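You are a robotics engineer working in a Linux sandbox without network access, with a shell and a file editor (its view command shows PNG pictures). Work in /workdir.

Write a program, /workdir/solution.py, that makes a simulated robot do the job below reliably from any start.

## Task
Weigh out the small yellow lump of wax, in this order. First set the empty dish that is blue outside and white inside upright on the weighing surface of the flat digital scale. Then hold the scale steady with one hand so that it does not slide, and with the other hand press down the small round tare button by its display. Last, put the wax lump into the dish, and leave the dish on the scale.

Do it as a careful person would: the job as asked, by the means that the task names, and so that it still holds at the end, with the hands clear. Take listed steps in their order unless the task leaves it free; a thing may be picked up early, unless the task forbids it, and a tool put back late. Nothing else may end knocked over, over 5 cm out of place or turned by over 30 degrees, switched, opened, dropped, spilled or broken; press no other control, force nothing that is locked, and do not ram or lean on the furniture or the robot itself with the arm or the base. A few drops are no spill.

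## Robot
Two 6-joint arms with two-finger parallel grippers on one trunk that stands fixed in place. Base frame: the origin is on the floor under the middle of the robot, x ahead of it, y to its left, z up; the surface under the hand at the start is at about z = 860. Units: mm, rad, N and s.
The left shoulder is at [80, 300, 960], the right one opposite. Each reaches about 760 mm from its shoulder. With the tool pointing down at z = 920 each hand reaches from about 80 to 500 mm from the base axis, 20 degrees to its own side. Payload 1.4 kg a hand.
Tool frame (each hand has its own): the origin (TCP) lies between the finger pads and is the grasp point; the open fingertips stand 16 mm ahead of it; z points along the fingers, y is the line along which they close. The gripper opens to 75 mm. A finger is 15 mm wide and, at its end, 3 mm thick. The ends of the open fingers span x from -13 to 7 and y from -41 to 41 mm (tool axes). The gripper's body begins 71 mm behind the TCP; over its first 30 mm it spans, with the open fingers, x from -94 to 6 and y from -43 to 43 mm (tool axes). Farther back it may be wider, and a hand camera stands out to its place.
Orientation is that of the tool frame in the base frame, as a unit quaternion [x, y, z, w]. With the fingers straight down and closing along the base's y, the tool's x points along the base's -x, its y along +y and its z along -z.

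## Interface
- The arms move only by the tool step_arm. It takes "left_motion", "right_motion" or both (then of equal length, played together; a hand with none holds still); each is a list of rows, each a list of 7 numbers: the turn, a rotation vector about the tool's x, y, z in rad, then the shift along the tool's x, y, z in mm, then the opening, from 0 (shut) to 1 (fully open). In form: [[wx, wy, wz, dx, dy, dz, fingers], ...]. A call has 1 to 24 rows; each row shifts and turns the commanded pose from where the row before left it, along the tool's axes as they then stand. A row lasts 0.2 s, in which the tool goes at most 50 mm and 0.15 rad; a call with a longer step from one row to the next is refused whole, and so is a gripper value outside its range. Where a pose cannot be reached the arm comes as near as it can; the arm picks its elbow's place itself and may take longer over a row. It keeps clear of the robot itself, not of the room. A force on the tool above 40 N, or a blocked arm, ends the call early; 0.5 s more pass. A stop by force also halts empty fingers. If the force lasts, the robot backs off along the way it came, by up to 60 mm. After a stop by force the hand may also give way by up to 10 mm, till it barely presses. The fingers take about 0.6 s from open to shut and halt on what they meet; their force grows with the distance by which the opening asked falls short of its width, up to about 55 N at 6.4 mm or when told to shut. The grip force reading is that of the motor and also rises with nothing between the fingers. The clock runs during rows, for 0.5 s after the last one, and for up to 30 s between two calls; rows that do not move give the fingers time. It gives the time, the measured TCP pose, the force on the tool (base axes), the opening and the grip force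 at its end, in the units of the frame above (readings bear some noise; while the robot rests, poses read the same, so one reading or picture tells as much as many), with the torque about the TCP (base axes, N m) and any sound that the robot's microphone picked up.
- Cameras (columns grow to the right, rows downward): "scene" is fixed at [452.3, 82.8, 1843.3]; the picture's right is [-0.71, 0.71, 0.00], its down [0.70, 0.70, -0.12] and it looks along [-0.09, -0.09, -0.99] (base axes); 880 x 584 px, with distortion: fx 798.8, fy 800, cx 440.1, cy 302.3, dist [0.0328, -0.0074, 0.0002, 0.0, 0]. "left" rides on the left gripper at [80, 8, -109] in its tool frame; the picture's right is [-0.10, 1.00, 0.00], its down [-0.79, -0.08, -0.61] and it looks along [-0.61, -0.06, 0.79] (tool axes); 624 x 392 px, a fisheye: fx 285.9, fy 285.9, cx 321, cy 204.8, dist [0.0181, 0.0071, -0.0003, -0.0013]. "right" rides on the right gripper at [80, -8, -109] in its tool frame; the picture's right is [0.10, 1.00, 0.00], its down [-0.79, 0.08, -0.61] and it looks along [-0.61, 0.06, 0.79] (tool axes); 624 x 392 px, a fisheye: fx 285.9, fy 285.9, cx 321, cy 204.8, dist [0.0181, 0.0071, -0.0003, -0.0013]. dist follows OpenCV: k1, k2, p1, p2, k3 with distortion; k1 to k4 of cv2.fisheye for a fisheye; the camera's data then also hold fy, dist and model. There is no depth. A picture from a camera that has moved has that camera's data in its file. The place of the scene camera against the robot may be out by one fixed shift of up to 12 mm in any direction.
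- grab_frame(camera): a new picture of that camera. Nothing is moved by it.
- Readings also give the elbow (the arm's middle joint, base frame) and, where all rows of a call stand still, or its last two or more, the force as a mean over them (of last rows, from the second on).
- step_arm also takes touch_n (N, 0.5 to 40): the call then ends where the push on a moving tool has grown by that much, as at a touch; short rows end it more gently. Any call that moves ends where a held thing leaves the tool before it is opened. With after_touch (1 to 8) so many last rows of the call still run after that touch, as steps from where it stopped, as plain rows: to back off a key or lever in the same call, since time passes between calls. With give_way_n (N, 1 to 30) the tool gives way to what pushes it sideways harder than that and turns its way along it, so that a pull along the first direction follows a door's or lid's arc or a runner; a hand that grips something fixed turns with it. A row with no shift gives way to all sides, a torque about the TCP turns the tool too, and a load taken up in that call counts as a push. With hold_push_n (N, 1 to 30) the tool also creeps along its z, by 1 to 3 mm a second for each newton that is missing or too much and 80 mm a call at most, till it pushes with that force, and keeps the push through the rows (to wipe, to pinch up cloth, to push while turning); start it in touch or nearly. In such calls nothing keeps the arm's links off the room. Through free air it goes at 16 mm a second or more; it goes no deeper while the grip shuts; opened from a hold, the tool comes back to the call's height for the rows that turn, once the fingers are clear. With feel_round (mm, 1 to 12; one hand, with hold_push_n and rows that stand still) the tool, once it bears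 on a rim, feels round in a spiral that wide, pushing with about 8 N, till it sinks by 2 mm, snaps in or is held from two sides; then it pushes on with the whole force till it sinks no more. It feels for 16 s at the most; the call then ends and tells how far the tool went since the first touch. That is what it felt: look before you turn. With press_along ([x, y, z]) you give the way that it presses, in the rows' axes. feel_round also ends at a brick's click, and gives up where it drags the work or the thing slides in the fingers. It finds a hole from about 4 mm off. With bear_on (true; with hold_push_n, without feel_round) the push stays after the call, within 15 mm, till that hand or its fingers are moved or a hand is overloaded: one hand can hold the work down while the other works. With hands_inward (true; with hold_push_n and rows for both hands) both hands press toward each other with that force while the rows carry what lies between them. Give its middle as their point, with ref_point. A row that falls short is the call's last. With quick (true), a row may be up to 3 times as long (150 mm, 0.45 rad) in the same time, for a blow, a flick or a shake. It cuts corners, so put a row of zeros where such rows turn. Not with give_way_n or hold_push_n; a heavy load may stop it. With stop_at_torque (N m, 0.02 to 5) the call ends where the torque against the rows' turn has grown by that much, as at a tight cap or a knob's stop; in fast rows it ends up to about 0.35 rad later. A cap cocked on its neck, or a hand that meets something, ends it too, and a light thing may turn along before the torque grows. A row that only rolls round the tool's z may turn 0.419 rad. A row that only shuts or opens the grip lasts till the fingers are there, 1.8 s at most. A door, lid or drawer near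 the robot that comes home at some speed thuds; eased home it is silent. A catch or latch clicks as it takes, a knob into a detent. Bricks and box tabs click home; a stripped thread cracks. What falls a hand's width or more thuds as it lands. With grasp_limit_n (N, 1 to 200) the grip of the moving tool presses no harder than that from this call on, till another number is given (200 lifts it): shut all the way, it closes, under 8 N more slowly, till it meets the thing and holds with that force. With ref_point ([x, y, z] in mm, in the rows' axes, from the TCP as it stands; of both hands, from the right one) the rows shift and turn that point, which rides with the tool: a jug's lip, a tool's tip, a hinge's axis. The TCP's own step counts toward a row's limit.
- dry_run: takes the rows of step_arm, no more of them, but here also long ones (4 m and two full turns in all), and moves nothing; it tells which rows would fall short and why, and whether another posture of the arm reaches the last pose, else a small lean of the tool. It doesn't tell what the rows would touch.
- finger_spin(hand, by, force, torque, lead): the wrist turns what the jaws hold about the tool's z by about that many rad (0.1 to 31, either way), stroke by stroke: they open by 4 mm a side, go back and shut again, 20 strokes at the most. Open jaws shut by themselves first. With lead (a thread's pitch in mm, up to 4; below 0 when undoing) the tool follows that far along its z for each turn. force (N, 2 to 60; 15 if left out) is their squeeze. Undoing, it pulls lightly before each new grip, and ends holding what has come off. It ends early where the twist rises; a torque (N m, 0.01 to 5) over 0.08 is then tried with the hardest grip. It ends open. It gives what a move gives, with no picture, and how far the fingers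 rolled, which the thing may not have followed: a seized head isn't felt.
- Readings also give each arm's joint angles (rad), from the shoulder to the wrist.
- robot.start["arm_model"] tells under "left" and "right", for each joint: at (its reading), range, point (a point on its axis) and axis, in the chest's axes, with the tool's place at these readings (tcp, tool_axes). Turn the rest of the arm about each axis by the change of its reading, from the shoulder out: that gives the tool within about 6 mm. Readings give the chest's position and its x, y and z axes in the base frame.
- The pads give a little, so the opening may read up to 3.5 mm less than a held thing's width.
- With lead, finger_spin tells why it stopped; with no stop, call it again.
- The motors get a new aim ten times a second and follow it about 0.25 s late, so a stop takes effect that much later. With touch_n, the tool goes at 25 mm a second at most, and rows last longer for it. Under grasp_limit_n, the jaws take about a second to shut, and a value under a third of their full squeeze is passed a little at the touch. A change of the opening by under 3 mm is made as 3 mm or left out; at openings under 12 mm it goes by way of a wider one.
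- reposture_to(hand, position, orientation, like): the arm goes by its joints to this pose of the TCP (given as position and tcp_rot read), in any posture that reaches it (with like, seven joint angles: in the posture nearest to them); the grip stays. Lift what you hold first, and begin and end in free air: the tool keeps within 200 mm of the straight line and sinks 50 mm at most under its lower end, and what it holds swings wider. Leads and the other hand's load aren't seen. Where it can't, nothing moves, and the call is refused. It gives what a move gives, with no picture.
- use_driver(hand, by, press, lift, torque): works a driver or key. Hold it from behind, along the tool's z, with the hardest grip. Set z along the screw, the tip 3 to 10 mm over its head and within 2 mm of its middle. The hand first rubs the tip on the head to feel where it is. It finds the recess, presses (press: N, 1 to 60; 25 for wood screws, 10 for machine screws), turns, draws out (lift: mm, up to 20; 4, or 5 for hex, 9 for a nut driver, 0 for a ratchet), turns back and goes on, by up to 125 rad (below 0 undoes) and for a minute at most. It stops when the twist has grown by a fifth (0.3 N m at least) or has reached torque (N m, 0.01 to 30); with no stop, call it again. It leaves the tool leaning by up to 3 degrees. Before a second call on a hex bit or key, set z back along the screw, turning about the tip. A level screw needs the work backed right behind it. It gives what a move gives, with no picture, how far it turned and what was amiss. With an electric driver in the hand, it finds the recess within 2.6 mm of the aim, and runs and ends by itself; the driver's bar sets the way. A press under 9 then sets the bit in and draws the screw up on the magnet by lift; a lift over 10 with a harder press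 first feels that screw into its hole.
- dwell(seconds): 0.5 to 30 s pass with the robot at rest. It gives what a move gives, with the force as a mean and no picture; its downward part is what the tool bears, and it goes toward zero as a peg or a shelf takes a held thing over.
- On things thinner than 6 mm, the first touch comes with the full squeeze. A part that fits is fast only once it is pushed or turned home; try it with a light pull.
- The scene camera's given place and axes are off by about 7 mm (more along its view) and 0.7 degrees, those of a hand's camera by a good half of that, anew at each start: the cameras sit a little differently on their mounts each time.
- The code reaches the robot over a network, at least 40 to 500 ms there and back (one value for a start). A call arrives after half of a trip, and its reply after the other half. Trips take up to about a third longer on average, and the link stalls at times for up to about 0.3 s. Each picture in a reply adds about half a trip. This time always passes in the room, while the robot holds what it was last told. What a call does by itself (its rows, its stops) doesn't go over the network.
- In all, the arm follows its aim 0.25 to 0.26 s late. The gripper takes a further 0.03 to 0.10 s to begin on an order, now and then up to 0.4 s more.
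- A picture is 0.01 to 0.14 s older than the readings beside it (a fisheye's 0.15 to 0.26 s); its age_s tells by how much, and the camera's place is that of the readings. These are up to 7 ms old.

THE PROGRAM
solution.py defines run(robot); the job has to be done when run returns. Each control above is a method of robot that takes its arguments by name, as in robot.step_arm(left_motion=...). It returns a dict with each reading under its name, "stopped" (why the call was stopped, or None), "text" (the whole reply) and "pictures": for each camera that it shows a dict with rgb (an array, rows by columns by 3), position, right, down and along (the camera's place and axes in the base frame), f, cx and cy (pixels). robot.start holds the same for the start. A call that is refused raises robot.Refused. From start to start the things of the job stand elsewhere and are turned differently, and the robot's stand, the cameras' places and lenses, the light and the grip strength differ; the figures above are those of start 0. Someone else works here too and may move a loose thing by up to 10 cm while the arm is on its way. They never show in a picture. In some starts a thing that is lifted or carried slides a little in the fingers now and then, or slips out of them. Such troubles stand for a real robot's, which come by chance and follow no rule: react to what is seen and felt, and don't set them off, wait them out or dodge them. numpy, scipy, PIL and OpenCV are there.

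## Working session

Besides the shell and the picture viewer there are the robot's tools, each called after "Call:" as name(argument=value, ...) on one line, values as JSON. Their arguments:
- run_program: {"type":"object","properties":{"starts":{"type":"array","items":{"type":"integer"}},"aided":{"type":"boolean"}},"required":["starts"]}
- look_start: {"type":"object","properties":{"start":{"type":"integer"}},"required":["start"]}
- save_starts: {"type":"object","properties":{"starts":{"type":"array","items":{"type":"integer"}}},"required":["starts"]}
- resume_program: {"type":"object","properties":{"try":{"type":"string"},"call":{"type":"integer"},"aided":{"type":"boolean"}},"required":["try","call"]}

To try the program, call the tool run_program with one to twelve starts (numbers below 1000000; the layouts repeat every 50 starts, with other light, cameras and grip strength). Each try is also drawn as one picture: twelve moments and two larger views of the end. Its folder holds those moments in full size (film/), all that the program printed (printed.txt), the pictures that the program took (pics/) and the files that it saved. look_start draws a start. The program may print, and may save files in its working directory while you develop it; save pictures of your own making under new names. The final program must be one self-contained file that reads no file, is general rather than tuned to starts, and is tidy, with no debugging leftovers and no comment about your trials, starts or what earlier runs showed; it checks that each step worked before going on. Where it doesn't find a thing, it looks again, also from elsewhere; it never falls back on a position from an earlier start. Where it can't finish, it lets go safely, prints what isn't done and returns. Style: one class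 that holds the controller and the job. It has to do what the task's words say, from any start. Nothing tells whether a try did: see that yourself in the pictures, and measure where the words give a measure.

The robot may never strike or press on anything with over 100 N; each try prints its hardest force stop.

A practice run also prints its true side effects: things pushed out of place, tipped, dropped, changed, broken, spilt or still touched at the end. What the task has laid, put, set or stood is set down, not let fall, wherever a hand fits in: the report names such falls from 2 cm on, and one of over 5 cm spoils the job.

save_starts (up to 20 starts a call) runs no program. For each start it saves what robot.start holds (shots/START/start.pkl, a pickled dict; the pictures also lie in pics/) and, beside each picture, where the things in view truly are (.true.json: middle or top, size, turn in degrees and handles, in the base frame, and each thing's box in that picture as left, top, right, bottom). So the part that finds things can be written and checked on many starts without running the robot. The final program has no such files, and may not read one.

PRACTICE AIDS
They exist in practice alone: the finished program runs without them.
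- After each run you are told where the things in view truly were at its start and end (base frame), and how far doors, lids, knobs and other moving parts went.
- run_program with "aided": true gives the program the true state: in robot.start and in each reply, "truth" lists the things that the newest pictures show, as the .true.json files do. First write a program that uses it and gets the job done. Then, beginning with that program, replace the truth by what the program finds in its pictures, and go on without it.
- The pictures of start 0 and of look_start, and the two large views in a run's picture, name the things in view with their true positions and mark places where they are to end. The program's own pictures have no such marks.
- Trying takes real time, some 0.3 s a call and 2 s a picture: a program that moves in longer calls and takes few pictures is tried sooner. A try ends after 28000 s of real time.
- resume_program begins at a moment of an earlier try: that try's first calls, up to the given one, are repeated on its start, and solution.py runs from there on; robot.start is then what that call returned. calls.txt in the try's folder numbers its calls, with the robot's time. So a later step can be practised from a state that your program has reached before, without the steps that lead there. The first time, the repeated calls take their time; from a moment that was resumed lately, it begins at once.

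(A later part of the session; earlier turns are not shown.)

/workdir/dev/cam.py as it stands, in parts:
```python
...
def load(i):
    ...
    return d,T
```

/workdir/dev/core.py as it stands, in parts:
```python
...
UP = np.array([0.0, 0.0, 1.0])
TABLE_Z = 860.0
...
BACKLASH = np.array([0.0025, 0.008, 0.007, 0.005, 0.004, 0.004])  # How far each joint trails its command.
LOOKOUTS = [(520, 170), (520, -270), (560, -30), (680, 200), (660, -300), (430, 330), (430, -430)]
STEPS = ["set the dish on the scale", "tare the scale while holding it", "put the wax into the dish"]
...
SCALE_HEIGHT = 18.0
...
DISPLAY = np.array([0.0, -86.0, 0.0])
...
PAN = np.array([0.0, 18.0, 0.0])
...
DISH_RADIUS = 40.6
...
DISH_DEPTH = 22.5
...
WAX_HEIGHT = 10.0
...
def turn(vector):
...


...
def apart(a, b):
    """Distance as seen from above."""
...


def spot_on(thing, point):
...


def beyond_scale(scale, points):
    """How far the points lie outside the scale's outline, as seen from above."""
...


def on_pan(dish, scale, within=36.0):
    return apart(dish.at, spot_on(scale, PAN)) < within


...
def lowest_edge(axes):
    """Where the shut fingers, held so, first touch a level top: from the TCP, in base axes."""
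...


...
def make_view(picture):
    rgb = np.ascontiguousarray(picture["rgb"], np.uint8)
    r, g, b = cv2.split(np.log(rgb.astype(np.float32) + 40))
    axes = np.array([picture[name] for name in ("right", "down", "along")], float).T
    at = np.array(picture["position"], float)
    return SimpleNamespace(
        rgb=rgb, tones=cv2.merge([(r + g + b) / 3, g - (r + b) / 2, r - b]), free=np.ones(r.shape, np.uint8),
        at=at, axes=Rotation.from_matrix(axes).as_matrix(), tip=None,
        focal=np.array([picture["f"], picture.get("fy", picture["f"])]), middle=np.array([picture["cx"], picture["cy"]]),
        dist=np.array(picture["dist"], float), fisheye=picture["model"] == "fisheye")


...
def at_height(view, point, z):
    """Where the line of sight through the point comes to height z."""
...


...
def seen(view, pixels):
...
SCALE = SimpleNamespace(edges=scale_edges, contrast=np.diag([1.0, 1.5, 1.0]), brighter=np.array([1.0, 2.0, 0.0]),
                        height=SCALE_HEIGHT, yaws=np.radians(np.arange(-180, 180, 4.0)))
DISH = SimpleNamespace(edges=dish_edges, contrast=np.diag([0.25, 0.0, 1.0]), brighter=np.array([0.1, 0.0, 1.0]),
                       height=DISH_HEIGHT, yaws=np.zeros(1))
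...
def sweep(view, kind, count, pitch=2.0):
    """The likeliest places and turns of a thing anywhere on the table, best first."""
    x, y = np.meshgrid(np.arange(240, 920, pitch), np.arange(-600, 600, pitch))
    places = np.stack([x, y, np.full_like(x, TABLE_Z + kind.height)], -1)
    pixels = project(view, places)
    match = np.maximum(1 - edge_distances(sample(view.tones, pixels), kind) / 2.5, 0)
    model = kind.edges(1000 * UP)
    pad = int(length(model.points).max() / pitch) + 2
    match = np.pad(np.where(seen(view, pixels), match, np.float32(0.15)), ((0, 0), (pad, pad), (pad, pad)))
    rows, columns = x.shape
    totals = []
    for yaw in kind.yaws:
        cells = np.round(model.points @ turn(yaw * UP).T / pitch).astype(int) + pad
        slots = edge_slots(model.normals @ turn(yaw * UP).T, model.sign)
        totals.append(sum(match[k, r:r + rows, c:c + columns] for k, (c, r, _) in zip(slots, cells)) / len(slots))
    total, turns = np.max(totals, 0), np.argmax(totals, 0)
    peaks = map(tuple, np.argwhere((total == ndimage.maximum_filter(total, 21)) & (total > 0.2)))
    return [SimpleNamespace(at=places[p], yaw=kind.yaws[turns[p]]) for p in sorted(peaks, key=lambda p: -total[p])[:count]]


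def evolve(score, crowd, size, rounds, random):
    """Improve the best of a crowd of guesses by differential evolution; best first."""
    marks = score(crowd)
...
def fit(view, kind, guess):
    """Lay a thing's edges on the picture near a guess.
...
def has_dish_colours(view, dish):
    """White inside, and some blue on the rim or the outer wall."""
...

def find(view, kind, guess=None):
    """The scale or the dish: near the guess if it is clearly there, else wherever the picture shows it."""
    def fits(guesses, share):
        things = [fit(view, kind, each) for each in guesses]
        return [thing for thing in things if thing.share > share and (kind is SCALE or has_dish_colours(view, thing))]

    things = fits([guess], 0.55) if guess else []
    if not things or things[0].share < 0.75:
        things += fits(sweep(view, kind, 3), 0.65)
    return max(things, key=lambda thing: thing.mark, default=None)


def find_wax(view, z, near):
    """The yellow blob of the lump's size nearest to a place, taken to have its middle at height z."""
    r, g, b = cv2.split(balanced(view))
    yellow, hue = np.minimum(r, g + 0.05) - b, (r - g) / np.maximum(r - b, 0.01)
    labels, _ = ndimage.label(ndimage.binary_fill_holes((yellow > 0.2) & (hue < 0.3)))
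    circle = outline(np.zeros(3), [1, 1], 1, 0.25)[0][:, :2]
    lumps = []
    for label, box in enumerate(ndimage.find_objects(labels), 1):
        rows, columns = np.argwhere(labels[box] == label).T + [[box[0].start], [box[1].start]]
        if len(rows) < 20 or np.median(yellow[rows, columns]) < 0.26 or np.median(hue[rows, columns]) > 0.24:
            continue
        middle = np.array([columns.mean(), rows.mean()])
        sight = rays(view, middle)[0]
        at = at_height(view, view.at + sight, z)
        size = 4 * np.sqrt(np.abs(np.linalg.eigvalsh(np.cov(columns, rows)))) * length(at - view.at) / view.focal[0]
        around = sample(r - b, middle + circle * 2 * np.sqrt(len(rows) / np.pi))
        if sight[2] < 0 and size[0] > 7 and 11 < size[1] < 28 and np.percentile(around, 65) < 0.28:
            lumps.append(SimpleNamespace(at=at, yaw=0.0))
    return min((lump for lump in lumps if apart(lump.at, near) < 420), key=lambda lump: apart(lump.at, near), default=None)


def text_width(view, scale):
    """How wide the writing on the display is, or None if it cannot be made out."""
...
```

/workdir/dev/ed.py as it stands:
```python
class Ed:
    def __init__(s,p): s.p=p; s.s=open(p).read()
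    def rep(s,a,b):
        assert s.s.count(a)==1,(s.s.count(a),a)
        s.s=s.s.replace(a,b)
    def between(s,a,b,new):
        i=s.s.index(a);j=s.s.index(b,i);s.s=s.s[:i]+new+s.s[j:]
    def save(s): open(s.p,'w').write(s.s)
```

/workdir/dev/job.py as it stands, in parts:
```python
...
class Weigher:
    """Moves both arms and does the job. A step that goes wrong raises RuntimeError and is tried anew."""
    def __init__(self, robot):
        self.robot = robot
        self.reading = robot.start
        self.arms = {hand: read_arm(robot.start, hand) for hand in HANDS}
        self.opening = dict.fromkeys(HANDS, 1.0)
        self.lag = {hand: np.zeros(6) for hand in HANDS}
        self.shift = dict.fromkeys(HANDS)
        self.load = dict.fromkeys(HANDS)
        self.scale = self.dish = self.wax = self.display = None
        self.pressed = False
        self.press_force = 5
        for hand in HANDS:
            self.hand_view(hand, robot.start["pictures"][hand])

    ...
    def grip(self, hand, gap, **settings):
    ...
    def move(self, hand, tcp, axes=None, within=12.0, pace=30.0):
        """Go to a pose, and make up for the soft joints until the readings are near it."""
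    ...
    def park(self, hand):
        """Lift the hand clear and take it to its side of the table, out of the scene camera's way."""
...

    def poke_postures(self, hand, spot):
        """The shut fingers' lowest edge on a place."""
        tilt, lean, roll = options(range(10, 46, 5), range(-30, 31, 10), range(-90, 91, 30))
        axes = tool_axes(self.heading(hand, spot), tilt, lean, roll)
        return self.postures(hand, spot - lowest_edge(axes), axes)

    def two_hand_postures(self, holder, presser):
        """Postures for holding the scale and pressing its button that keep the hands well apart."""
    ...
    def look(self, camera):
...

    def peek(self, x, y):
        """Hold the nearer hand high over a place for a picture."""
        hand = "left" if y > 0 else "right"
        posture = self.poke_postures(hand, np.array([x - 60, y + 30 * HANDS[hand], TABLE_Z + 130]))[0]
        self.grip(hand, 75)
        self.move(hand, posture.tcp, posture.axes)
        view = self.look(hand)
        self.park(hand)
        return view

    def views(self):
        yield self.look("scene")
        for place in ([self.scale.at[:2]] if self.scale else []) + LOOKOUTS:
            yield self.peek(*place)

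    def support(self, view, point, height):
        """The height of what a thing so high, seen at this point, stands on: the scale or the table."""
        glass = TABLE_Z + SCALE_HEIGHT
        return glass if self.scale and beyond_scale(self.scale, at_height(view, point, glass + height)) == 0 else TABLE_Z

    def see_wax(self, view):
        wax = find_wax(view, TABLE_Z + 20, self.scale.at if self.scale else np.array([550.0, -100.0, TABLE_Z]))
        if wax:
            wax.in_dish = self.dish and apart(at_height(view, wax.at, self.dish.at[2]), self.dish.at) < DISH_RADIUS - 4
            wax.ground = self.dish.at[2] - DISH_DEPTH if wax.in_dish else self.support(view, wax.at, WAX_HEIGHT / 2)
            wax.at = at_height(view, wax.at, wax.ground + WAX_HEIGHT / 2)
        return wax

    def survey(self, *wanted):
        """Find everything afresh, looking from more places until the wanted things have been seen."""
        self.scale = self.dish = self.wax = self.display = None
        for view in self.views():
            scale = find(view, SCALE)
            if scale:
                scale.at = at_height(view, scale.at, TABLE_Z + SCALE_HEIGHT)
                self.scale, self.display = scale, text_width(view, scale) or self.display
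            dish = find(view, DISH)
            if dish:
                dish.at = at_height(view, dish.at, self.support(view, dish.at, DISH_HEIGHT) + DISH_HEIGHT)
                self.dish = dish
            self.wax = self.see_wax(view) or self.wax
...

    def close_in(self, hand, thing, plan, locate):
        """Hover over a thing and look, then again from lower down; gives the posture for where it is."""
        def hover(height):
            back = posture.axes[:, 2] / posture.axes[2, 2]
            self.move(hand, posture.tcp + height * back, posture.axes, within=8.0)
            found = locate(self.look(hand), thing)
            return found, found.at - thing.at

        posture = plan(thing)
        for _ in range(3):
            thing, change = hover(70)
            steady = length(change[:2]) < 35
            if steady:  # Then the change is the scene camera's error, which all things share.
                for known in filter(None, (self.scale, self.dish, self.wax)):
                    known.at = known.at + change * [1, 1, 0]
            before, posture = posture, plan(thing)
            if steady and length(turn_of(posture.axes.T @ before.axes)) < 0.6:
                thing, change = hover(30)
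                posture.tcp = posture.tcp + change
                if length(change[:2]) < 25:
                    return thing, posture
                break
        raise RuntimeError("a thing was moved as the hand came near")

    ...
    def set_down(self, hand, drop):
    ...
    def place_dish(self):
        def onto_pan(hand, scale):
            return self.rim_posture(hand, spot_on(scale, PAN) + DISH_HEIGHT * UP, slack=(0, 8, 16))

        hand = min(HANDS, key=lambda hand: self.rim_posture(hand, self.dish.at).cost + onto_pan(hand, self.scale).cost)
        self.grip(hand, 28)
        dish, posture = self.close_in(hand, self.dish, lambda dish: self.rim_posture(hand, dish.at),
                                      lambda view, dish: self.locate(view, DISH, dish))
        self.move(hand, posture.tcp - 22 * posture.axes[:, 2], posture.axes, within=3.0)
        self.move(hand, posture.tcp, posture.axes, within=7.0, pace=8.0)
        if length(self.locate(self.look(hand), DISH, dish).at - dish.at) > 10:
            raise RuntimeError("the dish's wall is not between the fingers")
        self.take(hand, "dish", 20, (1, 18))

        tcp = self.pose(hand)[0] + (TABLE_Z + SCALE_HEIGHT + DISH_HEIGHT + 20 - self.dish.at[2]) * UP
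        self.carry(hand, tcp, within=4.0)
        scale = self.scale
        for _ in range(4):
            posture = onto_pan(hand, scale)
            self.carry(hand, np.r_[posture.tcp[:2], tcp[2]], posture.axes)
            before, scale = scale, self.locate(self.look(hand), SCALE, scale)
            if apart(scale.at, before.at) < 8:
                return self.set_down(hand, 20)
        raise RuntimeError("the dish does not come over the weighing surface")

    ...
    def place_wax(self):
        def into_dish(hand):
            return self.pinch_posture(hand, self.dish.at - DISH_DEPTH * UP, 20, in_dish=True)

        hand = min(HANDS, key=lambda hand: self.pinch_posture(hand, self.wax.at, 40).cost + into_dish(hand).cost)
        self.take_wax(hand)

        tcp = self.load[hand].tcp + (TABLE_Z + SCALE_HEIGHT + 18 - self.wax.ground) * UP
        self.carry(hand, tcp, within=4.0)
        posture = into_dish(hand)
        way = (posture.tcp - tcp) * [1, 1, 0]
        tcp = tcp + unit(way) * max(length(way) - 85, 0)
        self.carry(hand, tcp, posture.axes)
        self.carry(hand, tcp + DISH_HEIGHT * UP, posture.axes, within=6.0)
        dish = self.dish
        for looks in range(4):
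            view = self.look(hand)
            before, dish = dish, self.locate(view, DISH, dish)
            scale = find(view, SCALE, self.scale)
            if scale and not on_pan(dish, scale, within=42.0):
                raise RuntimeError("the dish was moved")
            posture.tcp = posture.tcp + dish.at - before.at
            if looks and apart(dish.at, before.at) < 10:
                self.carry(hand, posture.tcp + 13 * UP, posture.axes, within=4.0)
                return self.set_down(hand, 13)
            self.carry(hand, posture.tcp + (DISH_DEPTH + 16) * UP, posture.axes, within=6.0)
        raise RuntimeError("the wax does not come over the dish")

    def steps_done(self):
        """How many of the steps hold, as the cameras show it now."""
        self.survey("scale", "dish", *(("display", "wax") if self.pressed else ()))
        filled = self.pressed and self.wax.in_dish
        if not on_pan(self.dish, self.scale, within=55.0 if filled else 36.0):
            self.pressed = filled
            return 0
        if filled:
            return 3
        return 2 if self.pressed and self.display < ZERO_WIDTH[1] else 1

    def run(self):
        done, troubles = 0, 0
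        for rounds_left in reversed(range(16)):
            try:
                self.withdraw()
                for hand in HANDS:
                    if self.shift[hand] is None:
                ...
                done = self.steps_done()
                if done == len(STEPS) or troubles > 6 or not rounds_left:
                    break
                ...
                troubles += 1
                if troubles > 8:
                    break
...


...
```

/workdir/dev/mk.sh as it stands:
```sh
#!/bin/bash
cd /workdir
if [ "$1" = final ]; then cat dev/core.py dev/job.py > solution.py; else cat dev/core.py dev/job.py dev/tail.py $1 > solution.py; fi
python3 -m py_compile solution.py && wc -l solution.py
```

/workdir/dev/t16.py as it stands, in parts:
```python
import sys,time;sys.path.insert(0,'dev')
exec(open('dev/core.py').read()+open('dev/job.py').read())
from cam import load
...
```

View /workdir/viz/a.png

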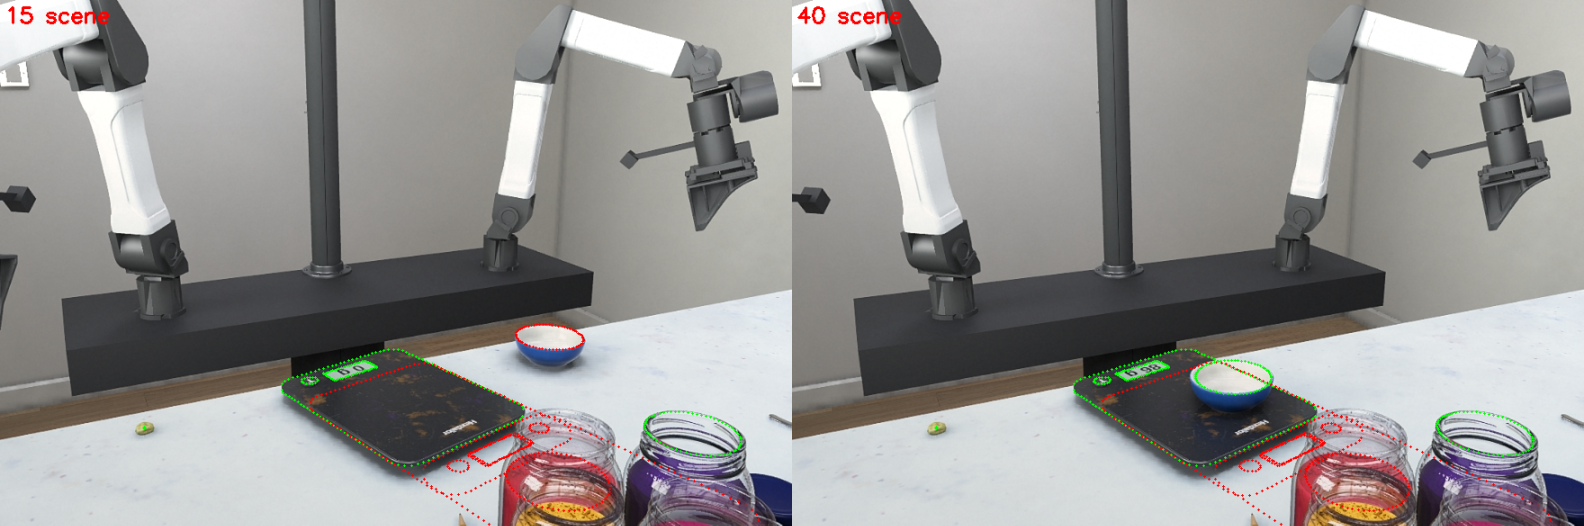

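```bash
cd /workdir; cp dev/core.py dev/core_b1.py; cp dev/job.py dev/job_b1.py; python3 - <<'E'
import sys;sys.path.insert(0,'dev')
from ed import Ed
c=Ed('dev/core.py')
c.rep('''    total, turns = np.max(totals, 0), np.argmax(totals, 0)
    peaks = map(tuple, np.argwhere((total == ndimage.maximum_filter(total, 21)) & (total > 0.2)))
    return [SimpleNamespace(at=places[p], yaw=kind.yaws[turns[p]]) for p in sorted(peaks, key=lambda p: -total[p])[:count]]
''','''    total, turns = np.max(totals, 0), np.argmax(totals, 0)
    if view.tip is not None:  # A hand's camera shows far things too flat to tell them apart.
        total[apart(places, view.at) > 2.2 * (view.at[2] - TABLE_Z - kind.height)] = 0
    peaks = map(tuple, np.argwhere((total == ndimage.maximum_filter(total, 21)) & (total > 0.2)))
    best = sorted(peaks, key=lambda peak: -total[peak])[:count]
    return [SimpleNamespace(at=places[peak], yaw=kind.yaws[turns[peak]]) for peak in best]
''')
c.between('def find(view, kind','def find_wax','''def support(view, scale, point, height):
    """The height of what a thing so high, seen at this point, stands on: the scale or the table."""
    glass = TABLE_Z + SCALE_HEIGHT
    return glass if scale and beyond_scale(scale, at_height(view, point, glass + height)) == 0 else TABLE_Z


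def settled(view, kind, thing, scale=None):
    """The thing, moved along the line of sight until it stands on its support."""
    thing.at = at_height(view, thing.at, support(view, scale, thing.at, kind.height) + kind.height)
    return thing


def find(view, kind, guess=None, scale=None):
    """The scale or the dish: near the guess if it is clearly there, else wherever the picture shows it."""
    def fits(guesses, share):
        things = [fit(view, kind, each) for each in guesses]
        return [thing for thing in things if thing.share > share and (kind is SCALE or has_dish_colours(view, thing))]

    things = fits([guess], 0.55) if guess else []
    if not things or things[0].share < 0.75:
        guesses = [settled(view, kind, each, scale) for each in sweep(view, kind, 3)]
        things += fits(guesses, 0.5 if kind is DISH and view.tip is None else 0.65)
    return max(things, key=lambda thing: thing.mark, default=None)


''')
c.rep('''    return min((lump for lump in lumps if apart(lump.at, near) < 420), key=lambda lump: apart(lump.at, near), default=None)
''','''    lumps = [lump for lump in lumps if apart(lump.at, near) < within]
    return min(lumps, key=lambda lump: apart(lump.at, near), default=None)
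''')
c.rep('def find_wax(view, z, near):','def find_wax(view, z, near, within):')
c.rep('''        focal=np.array([picture["f"], picture.get("fy", picture["f"])]), middle=np.array([picture["cx"], picture["cy"]]),
        dist=np.array(picture["dist"], float), fisheye=picture["model"] == "fisheye")''','''        focal=np.array([picture["f"], picture.get("fy", picture["f"])]), dist=np.array(picture["dist"], float),
        middle=np.array([picture["cx"], picture["cy"]]), fisheye=picture["model"] == "fisheye")''')
c.rep('''LOOKOUTS = [(520, 170), (520, -270), (560, -30), (680, 200), (660, -300), (430, 330), (430, -430)]''',
'''LOOKOUTS = [(500, 170), (500, -270), (500, -50), (630, 200), (630, -300), (630, -50), (380, 200), (380, -300)]''')
c.save()
j=Ed('dev/job.py')
j.between('    def peek(self','    def close_in','''    def peek(self, x, y):
        """Point the nearer hand at a place from well above it, for a picture."""
        hand = "left" if y > 0 else "right"
        posture = self.poke_postures(hand, np.array([x, y, TABLE_Z + 20]), short=140.0)[0]
        self.grip(hand, 75)
        self.move(hand, posture.tcp, posture.axes)
        view = self.look(hand)
        self.park(hand)
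        return view

    def views(self):
        """The scene camera's view, then the hands' views: first of the scale's parts, then of all the table."""
        yield self.look("scene")
        lookouts, parts = list(LOOKOUTS), [PAN, DISPLAY]
        while lookouts:
            yield self.peek(*(spot_on(self.scale, parts.pop(0))[:2] if self.scale and parts else lookouts.pop(0)))

    def see_wax(self, view):
        wax = find_wax(view, TABLE_Z + 20, self.scale.at if self.scale else np.array([550.0, -100.0, TABLE_Z]), 420)
        if wax:
            wax.in_dish = self.dish and apart(at_height(view, wax.at, self.dish.at[2]), self.dish.at) < DISH_RADIUS - 4
            wax.ground = (self.dish.at[2] - DISH_DEPTH if wax.in_dish
                          else support(view, self.scale, wax.at, WAX_HEIGHT / 2))
            wax.at = at_height(view, wax.at, wax.ground + WAX_HEIGHT / 2)
        return wax

    def survey(self, *wanted):
        """Find everything afresh, looking from more places until the wanted things have been seen."""
        self.scale = self.dish = self.wax = self.display = None
        for view in self.views():
            scale = find(view, SCALE, self.scale)
            if scale:
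                self.scale, self.display = settled(view, SCALE, scale), text_width(view, scale) or self.display
            dish = find(view, DISH, self.dish, self.scale)
            if dish:
                self.dish = settled(view, DISH, dish, self.scale)
            self.wax = self.see_wax(view) or self.wax
            missing = [name for name in wanted if getattr(self, name) is None]
            if not missing:
                return
        raise RuntimeError(f"cannot see the {' or the '.join(missing)}")

    def locate(self, view, kind, guess):
        thing = find(view, kind, guess, self.scale if kind is DISH else None)
        if thing is None or apart(thing.at, guess.at) > 140:
            raise RuntimeError(f"the hand cannot see the {'scale' if kind is SCALE else 'dish'}")
        return thing

    def locate_wax(self, view, guess, z):
        wax = find_wax(view, z, guess.at, 160)
        if wax is None:
            raise RuntimeError("the hand cannot see the wax")
        return wax

    def locate_scale_with_dish(self, view, guess):
        scale = self.locate(view, SCALE, guess)
        expected = spot_on(scale, (self.dish.at - self.scale.at) @ turn(self.scale.yaw * UP))
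        dish = find(view, DISH, SimpleNamespace(at=expected, yaw=0.0), scale)
        strayed = dish and apart(dish.at, expected) < 130 and not on_pan(dish, scale, within=46.0)
        if strayed or apart(scale.at, self.scale.at) > 55:
            raise RuntimeError("the scale or the dish was moved")
        return scale

''')
j.rep('''    def poke_postures(self, hand, spot):
        """The shut fingers' lowest edge on a place."""''','''    def poke_postures(self, hand, spot, short=0.0):
        """The shut fingers' lowest edge on a place, or pointing at it from so far short of it."""''')
j.rep('spot - lowest_edge(axes), axes)\n\n    def two','spot - lowest_edge(axes) - short * axes[:, :, 2], axes)\n\n    def two')
j.save()
E
cat > dev/t18.py <<'E'
import sys,time;sys.path.insert(0,'dev')
exec(open('dev/core.py').read()+open('dev/job.py').read())
from cam import load
np.set_printoptions(precision=0,suppress=True,linewidth=200)
d,T=load(8);w=Weigher(SimpleNamespace(start=d))
for x,y in LOOKOUTS+[(700,-50),(420,-50),(700,100)]:
    hand='left' if y>0 else 'right'
    p=w.poke_postures(hand,np.array([x,y,880.]),short=140.)[0]
    print(x,y,p.tcp,'slant %.0f'%np.degrees(np.arccos(-p.axes[2,2])),np.round(p.axes[:,0]*10),'%.0f'%p.cost, 'low %.0f'%(p.balls[:,2]-p.radii).min())
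A=np.array([[*load(i)[1][k]['centre'][:2]] for i in range(30) for k in ('weighing dish','wax lump','pigment scale')]).reshape(30,3,2)
print(A.min(0),A.max(0))
E
python3 dev/t18.py
```

```text
500 170 [ 461.  181. 1030.] slant 15 [ 3. 10. -0.] 6 low 1012
500 -270 [ 460. -272. 1030.] slant 15 [  1. -10.  -0.] 8 low 1012
500 -50 [ 443.  -56. 1024.] slant 22 [ 4. -9.  2.] 14 low 1007
630 200 [ 562.  188. 1019.] slant 27 [ 1. 10.  2.] 17 low 1002
630 -300 [ 565. -277. 1019.] slant 27 [ -1. -10.   2.] 20 low 1002
630 -50 [ 559.  -81. 1014.] slant 30 [ 4. -9. -0.] 28 low 997
380 200 [ 346.  183. 1030.] slant 14 [-2. 10.  1.] 1 low 1013
380 -300 [ 353. -274. 1030.] slant 14 [-5. -9.  1.] 4 low 1013
700 -50 [600. -64. 997.] slant 41 [  3. -10.   1.] 41 low 981
420 -50 [ 387.  -72. 1030.] slant 15 [ 6. -8. -0.] 8 low 1012
700 100 [ 615.  126. 1007.] slant 35 [ 3. 10. -0.] 33 low 990
[[ 417.   44.]
 [ 413. -407.]
 [ 441. -186.]] [[ 722.  284.]
 [ 671. -157.]
 [ 616.   11.]]
```

```bash
cd /workdir; python3 - <<'E'
import sys;sys.path.insert(0,'dev')
from ed import Ed
c=Ed('dev/core.py')
c.rep('def on_pan(dish, scale, within=36.0):','def on_pan(dish, scale, within):')
c.save()
j=Ed('dev/job.py')
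j.rep('''        self.press_force = 5
''','''        self.press_force = 5
        self.leeway = 22.0
''')
j.rep('''            if apart(scale.at, before.at) < 8:
                return self.set_down(hand, 20)''','''            if apart(scale.at, before.at) < 8:
                self.leeway = min(self.leeway + 6, 38)
                return self.set_down(hand, 20)''')
j.rep('''if scale and not on_pan(dish, scale, within=42.0):''','''if scale and not on_pan(dish, scale, within=46.0):''')
j.rep('''        if not on_pan(self.dish, self.scale, within=55.0 if filled else 36.0):''','''        if not on_pan(self.dish, self.scale, within=48.0 if filled else 38.0 if self.pressed else self.leeway):''')
j.rep('reversed(range(16))','reversed(range(22))')
j.rep('troubles > 6','troubles > 9')
j.rep('troubles > 8','troubles > 12')
j.save()
E
cat > dev/t19.py <<'E'
# survey on every saved scene picture that has a truth
import sys,time,pickle,glob,json;sys.path.insert(0,'dev')
exec(open('dev/core.py').read()+open('dev/job.py').read())
from cam import load
from multiprocessing import Pool
np.set_printoptions(precision=0,suppress=True,linewidth=200)
def cases():
    for i in range(30):
        d,T=load(i);yield f's{i}',d['pictures']['scene'],T
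    for run in sorted(glob.glob('runs/*')):
        try: L=pickle.load(open(run+'/log.pkl','rb'))
        except Exception: continue
        if int(run[5:8])<9: continue
        files=iter(sorted(glob.glob(run+'/pics/*.png'))[3:])
        for e in L:
            if e[0]!='look': continue
            f=next(files)
            if e[2]=='scene' and e[4] and f.endswith('scene.png'):
                yield f,f,{t['name']:t for t in e[4]}
def one(c):
    name,p,T=c
    if isinstance(p,str):
        f=p;p=json.load(open(f[:-4]+'.json'));p['rgb']=cv2.imread(f)[...,::-1]
    w=Weigher.__new__(Weigher);w.views=lambda:[make_view(p)]
    try: w.survey('scale','dish','wax','display');msg=''
    except RuntimeError as e: msg=str(e)
    out=[]
    for k,t in (('pigment scale',w.scale),('weighing dish',w.dish),('wax lump',w.wax)):
        out.append(np.nan if t is None or k not in T else apart(t.at,np.array(T[k]['centre'])))
    return name,msg,np.array(out),w.dish.share if w.dish else 0
if __name__=='__main__':
    R=Pool(8).map(one,list(cases()))
    print(len(R),np.nanmedian([r[2] for r in R],0))
    for r in R:
        if r[1] or np.nanmax(r[2])>30 or r[3]<.7: print(*r)
E
nproc; time OMP_NUM_THREADS=1 python3 dev/t19.py
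```

```text
2
109 [17. 16. 15.]
s9 cannot see the wax [18. 16. nan] 1.0
runs/014_start5/pics/021_scene.png  [17. 19. 14.] 0.546875
runs/014_start5/pics/142_scene.png cannot see the wax [17. 17. nan] 0.90625
real	3m22.651s
user	6m9.593s
sys	0m27.184s
```

```bash
cd /workdir; dev/mk.sh
```

```text
1037 solution.py
```

Call:
run_program(starts=[58,61,65,68,78,69], aided=true)

```text
start 58: the program ran to its end; ended at 206 s after 94 calls; force stops 0; side effects: none; picture: runs/017_start58/film.png
truly, at the start (base frame, mm): weighing dish middle [510.0, 272.0, 875.0], turned -105.0 degrees; pigment scale pan top [617.0, 9.0, 878.0], turned -95.0 degrees; pigment scale middle [599.0, 10.0, 869.0], turned -95.0 degrees; pigment scale tare button middle [509.0, -38.0, 879.0], slid to -0.0 (shut 0.0, open 2.0); wax lump middle [671.0, -196.0, 865.0], turned 53.0 degrees; pestle middle [557.0, 829.0, 954.0], turned -34.0 degrees; mortar middle [586.0, 810.0, 905.0], turned -60.0 degrees; recipe card middle [530.0, -680.0, 860.0], its own corners [[488.0, -619.0, 860.0], [497.0, -746.0, 860.0], [572.0, -741.0, 860.0], [563.0, -614.0, 860.0]], 100% lying open; white tissue middle [797.0, -174.0, 861.0], its own corners [[768.0, -100.0, 861.0], [727.0, -212.0, 860.0], [825.0, -248.0, 860.0], [866.0, -136.0, 862.0]], 100% lying open; batch stamp middle [680.0, -620.0, 899.0], turned -90.0 degrees; lilac tissue middle [799.0, -153.0, 860.0], its own corners [[777.0, -76.0, 860.0], [726.0, -184.0, 860.0], [821.0, -229.0, 860.0], [872.0, -121.0, 860.0]], 100% lying open; porcelain muller middle [735.0, 660.0, 911.0], turned -90.0 degrees; birch painting panel middle [830.0, -420.0, 869.0], turned -94.0 degrees
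truly, at the end (base frame, mm): weighing dish middle [627.0, -2.0, 893.0], turned -126.0 degrees; pigment scale pan top [617.0, 8.0, 878.0], turned -95.0 degrees; pigment scale middle [599.0, 10.0, 869.0], turned -95.0 degrees; pigment scale tare button middle [509.0, -38.0, 879.0], slid to -0.0 (shut 0.0, open 2.0); wax lump middle [635.0, 1.0, 891.0], turned 69.0 degrees; recipe card middle [530.0, -680.0, 860.0], its own corners [[488.0, -619.0, 860.0], [497.0, -746.0, 860.0], [572.0, -741.0, 860.0], [563.0, -614.0, 860.0]], 100% lying open; batch stamp middle [680.0, -620.0, 899.0], turned -90.0 degrees; ink pad middle [580.0, -850.0, 868.0], turned -90.0 degrees
truly, parts that move: pigment scale tare button slides from 0 (shut) to 2 (open) mm: -0 at the start, -0 to 2 on the way, -0 at the end
The wax is weighed out.

start 61: the program ran to its end; ended at 421 s after 166 calls; force stops 0; side effects: none; picture: runs/017_start61/film.png
truly, at the start (base frame, mm): weighing dish middle [606.0, 182.0, 875.0], turned 166.0 degrees; pigment scale pan top [603.0, -96.0, 878.0], turned -106.0 degrees; pigment scale middle [586.0, -91.0, 869.0], turned -106.0 degrees; pigment scale tare button middle [488.0, -120.0, 879.0], slid to -0.0 (shut 0.0, open 2.0); wax lump middle [545.0, -278.0, 865.0], turned -53.0 degrees; white tissue middle [797.0, -274.0, 861.0], its own corners [[768.0, -200.0, 861.0], [727.0, -312.0, 860.0], [825.0, -348.0, 860.0], [866.0, -236.0, 862.0]], 100% lying open; lilac tissue middle [799.0, -253.0, 860.0], its own corners [[777.0, -176.0, 860.0], [726.0, -284.0, 860.0], [821.0, -329.0, 860.0], [872.0, -221.0, 860.0]], 100% lying open; porcelain muller middle [735.0, 560.0, 911.0], turned -90.0 degrees; granite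 grinding slab middle [815.0, 385.0, 870.0], turned -87.0 degrees; pigment spoon middle [800.0, 225.0, 867.0], turned 5.0 degrees; pencil middle [821.0, -192.0, 863.0], turned 157.0 degrees
truly, at the end (base frame, mm): weighing dish middle [812.0, 4.0, 877.0], turned -177.0 degrees; pigment scale pan top [603.0, -96.0, 878.0], turned -106.0 degrees; pigment scale middle [586.0, -91.0, 869.0], turned -106.0 degrees; pigment scale tare button middle [488.0, -120.0, 879.0], slid to -0.0 (shut 0.0, open 2.0); wax lump middle [545.0, -278.0, 865.0], turned -53.0 degrees; recipe card middle [530.0, -780.0, 860.0], its own corners [[488.0, -719.0, 860.0], [497.0, -846.0, 860.0], [572.0, -841.0, 860.0], [563.0, -714.0, 860.0]], 100% lying open; batch stamp middle [680.0, -720.0, 899.0], turned -90.0 degrees
truly, parts that move: pigment scale tare button slides from 0 (shut) to 2 (open) mm: -0 at the start, -0 to -0 on the way, -0 at the end; right hot plate heat dial turns from 210 (shut) to 0 (open) degrees: 210 at the start, 210 to 210 on the way, 210 at the end
Trouble: the left hand was stopped (stopped in row 8 (left hand): the held thing left the tool; the commanded pose is now the measured one).
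Trouble: a thing was moved as the hand came near.
Trouble: the dish's wall is not between the fingers.
Trouble: the left hand was stopped (stopped in row 4 (left hand): the held thing left the tool; the commanded pose is now the measured one).
Trouble: the left hand was stopped (stopped in row 3 (left hand): the held thing left the tool; the commanded pose is now the measured one).
Trouble: the left hand missed the dish.
Trouble: the way leads out of the left arm's reach.
Trouble: the way leads out of the left arm's reach.
Trouble: the way leads out of the left arm's reach.
Trouble: the way leads out of the left arm's reach.
Not done: set the dish on the scale; tare the scale while holding it; put the wax into the dish.

start 65: the program ran to its end; ended at 215 s after 91 calls; force stops 0; side effects: none; picture: runs/017_start65/film.png
truly, at the start (base frame, mm): weighing dish middle [641.0, 167.0, 875.0], turned -143.0 degrees; pigment scale pan top [606.0, -73.0, 878.0], turned -64.0 degrees; pigment scale middle [590.0, -81.0, 869.0], turned -64.0 degrees; pigment scale tare button middle [537.0, -169.0, 879.0], slid to -0.0 (shut 0.0, open 2.0); wax lump middle [640.0, -247.0, 865.0], turned -164.0 degrees; white tissue middle [797.0, -224.0, 861.0], its own corners [[768.0, -150.0, 861.0], [727.0, -262.0, 860.0], [825.0, -298.0, 860.0], [866.0, -186.0, 862.0]], 100% lying open; lilac tissue middle [799.0, -203.0, 860.0], its own corners [[777.0, -126.0, 860.0], [726.0, -234.0, 860.0], [821.0, -279.0, 860.0], [872.0, -171.0, 860.0]], 100% lying open; pigment spoon middle [800.0, 275.0, 867.0], turned 5.0 degrees; granite grinding slab middle [815.0, 435.0, 870.0], turned -87.0 degrees; recipe card middle [530.0, -730.0, 860.0], its own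 corners [[488.0, -669.0, 860.0], [497.0, -796.0, 860.0], [572.0, -791.0, 860.0], [563.0, -664.0, 860.0]], 100% lying open
truly, at the end (base frame, mm): weighing dish middle [604.0, -61.0, 893.0], turned -176.0 degrees; pigment scale pan top [606.0, -73.0, 878.0], turned -63.0 degrees; pigment scale middle [590.0, -81.0, 869.0], turned -63.0 degrees; pigment scale tare button middle [538.0, -169.0, 879.0], slid to -0.0 (shut 0.0, open 2.0); wax lump middle [609.0, -59.0, 891.0], turned -142.0 degrees; recipe card middle [530.0, -730.0, 860.0], its own corners [[488.0, -669.0, 860.0], [497.0, -796.0, 860.0], [572.0, -791.0, 860.0], [563.0, -664.0, 860.0]], 100% lying open; mortar middle [586.0, 760.0, 905.0], turned -60.0 degrees; batch stamp middle [680.0, -670.0, 899.0], turned -90.0 degrees; porcelain muller middle [735.0, 610.0, 911.0], turned -90.0 degrees
truly, parts that move: pigment scale tare button slides from 0 (shut) to 2 (open) mm: -0 at the start, -0 to 2 on the way, -0 at the end
The wax is weighed out.

start 68: the program ran to its end; ended at 204 s after 88 calls; force stops 0; side effects: none; picture: runs/017_start68/film.png
truly, at the start (base frame, mm): weighing dish middle [557.0, 140.0, 875.0], turned 44.0 degrees; pigment scale pan top [498.0, -184.0, 878.0], turned -85.0 degrees; pigment scale middle [480.0, -186.0, 869.0], turned -85.0 degrees; pigment scale tare button middle [399.0, -248.0, 879.0], slid to -0.0 (shut 0.0, open 2.0); wax lump middle [599.0, -404.0, 865.0], turned 155.0 degrees; granite grinding slab middle [765.0, 385.0, 870.0], turned -87.0 degrees; pigment spoon middle [750.0, 225.0, 867.0], turned 5.0 degrees; porcelain muller middle [685.0, 560.0, 911.0], turned -90.0 degrees; mortar middle [536.0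, 710.0, 905.0], turned -60.0 degrees; white tissue middle [747.0, -274.0, 861.0], its own corners [[718.0, -200.0, 861.0], [677.0, -312.0, 860.0], [775.0, -348.0, 860.0], [816.0, -236.0, 862.0]], 100% lying open; lilac tissue middle [749.0, -253.0, 860.0], its own corners [[727.0, -176.0, 860.0], [676.0, -284.0, 860.0], [771.0, -329.0, 860.0], [822.0, -221.0, 860.0]], 100% lying open; navy jar lid middle [784.0, 81.0, 865.0], turned -90.0 degrees
truly, at the end (base frame, mm): weighing dish middle [498.0, -180.0, 893.0], turned 6.0 degrees; pigment scale pan top [498.0, -185.0, 878.0], turned -85.0 degrees; pigment scale middle [480.0, -186.0, 869.0], turned -85.0 degrees; pigment scale tare button middle [399.0, -248.0, 879.0], slid to -0.0 (shut 0.0, open 2.0); wax lump middle [503.0, -180.0, 891.0], turned 147.0 degrees; mortar middle [536.0, 710.0, 905.0], turned -60.0 degrees; recipe card middle [480.0, -780.0, 860.0], its own corners [[438.0, -719.0, 860.0], [447.0, -846.0, 860.0], [522.0, -841.0, 860.0], [513.0, -714.0, 860.0]], 100% lying open; porcelain muller middle [685.0, 560.0, 911.0], turned -90.0 degrees; batch stamp middle [630.0, -720.0, 899.0], turned -90.0 degrees
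truly, parts that move: pigment scale tare button slides from 0 (shut) to 2 (open) mm: -0 at the start, -0 to 2 on the way, -0 at the end
The wax is weighed out.

start 78: the program ran to its end; ended at 226 s after 88 calls; force stops 0; side effects: none; picture: runs/017_start78/film.png
truly, at the start (base frame, mm): weighing dish middle [550.0, 208.0, 875.0], turned 163.0 degrees; pigment scale pan top [634.0, -15.0, 878.0], turned -82.0 degrees; pigment scale middle [616.0, -18.0, 869.0], turned -82.0 degrees; pigment scale tare button middle [539.0, -85.0, 879.0], slid to -0.0 (shut 0.0, open 2.0); wax lump middle [509.0, -243.0, 865.0], turned 98.0 degrees
truly, at the end (base frame, mm): weighing dish middle [631.0, -9.0, 893.0], turned 125.0 degrees; pigment scale pan top [634.0, -16.0, 878.0], turned -82.0 degrees; pigment scale middle [616.0, -18.0, 869.0], turned -82.0 degrees; pigment scale tare button middle [539.0, -85.0, 879.0], slid to -0.0 (shut 0.0, open 2.0); wax lump middle [637.0, -7.0, 891.0], turned 37.0 degrees; recipe card middle [580.0, -730.0, 860.0], its own corners [[538.0, -669.0, 860.0], [547.0, -796.0, 860.0], [622.0, -791.0, 860.0], [613.0, -664.0, 860.0]], 100% lying open; mortar middle [636.0, 760.0, 905.0], turned -60.0 degrees
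truly, parts that move: pigment scale tare button slides from 0 (shut) to 2 (open) mm: -0 at the start, -0 to 2 on the way, -0 at the end
The wax is weighed out.

start 69: the program ran to its end; ended at 195 s after 80 calls; force stops 0; side effects: none; picture: runs/017_start69/film.png
truly, at the start (base frame, mm): weighing dish middle [417.0, 44.0, 875.0], turned 32.0 degrees; pigment scale pan top [459.0, -164.0, 878.0], turned -87.0 degrees; pigment scale middle [441.0, -165.0, 869.0], turned -87.0 degrees; pigment scale tare button middle [358.0, -224.0, 879.0], slid to -0.0 (shut 0.0, open 2.0); wax lump middle [583.0, -185.0, 865.0], turned -53.0 degrees; white tissue middle [697.0, -274.0, 861.0], its own corners [[668.0, -200.0, 861.0], [627.0, -312.0, 860.0], [725.0, -348.0, 860.0], [766.0, -236.0, 862.0]], 100% lying open; lilac tissue middle [699.0, -253.0, 860.0], its own corners [[677.0, -176.0, 860.0], [626.0, -284.0, 860.0], [721.0, -329.0, 860.0], [772.0, -221.0, 860.0]], 100% lying open; granite grinding slab middle [715.0, 385.0, 870.0], turned -87.0 degrees; pigment spoon middle [700.0, 225.0, 867.0], turned 5.0 degrees; pencil middle [721.0, -192.0, 863.0], turned 157.0 degrees; porcelain muller middle [635.0, 560.0, 911.0], turned -90.0 degrees; red pigment jar middle [732.0, -133.0, 917.0], turned -90.0 degrees; birch painting panel middle [730.0, -520.0, 869.0], turned -94.0 degrees; red-stained jar lid middle [697.0, -37.0, 865.0], turned 90.0 degrees; navy jar lid middle [734.0, 81.0, 865.0], turned -90.0 degrees; ochre pigment jar middle [794.0, -178.0, 918.0], turned -90.0 degrees
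truly, at the end (base frame, mm): weighing dish middle [458.0, -155.0, 893.0], turned 6.0 degrees; pigment scale pan top [459.0, -164.0, 878.0], turned -87.0 degrees; pigment scale middle [441.0, -165.0, 869.0], turned -87.0 degrees; pigment scale tare button middle [358.0, -224.0, 879.0], slid to -0.0 (shut 0.0, open 2.0); wax lump middle [461.0, -155.0, 891.0], turned 5.0 degrees; pestle middle [457.0, 729.0, 954.0], turned -34.0 degrees; mortar middle [486.0, 710.0, 905.0], turned -60.0 degrees; recipe card middle [430.0, -780.0, 860.0], its own corners [[388.0, -719.0, 860.0], [397.0, -846.0, 860.0], [472.0, -841.0, 860.0], [463.0, -714.0, 860.0]], 100% lying open; porcelain muller middle [635.0, 560.0, 911.0], turned -90.0 degrees; batch stamp middle [580.0, -720.0, 899.0], turned -90.0 degrees; birch painting panel middle [730.0, -520.0, 869.0], turned -94.0 degrees; granite grinding slab middle [715.0, 385.0, 870.0], turned -87.0 degrees
truly, parts that move: pigment scale tare button slides from 0 (shut) to 2 (open) mm: -0 at the start, -0 to 2 on the way, -0 at the end
The wax is weighed out.
```

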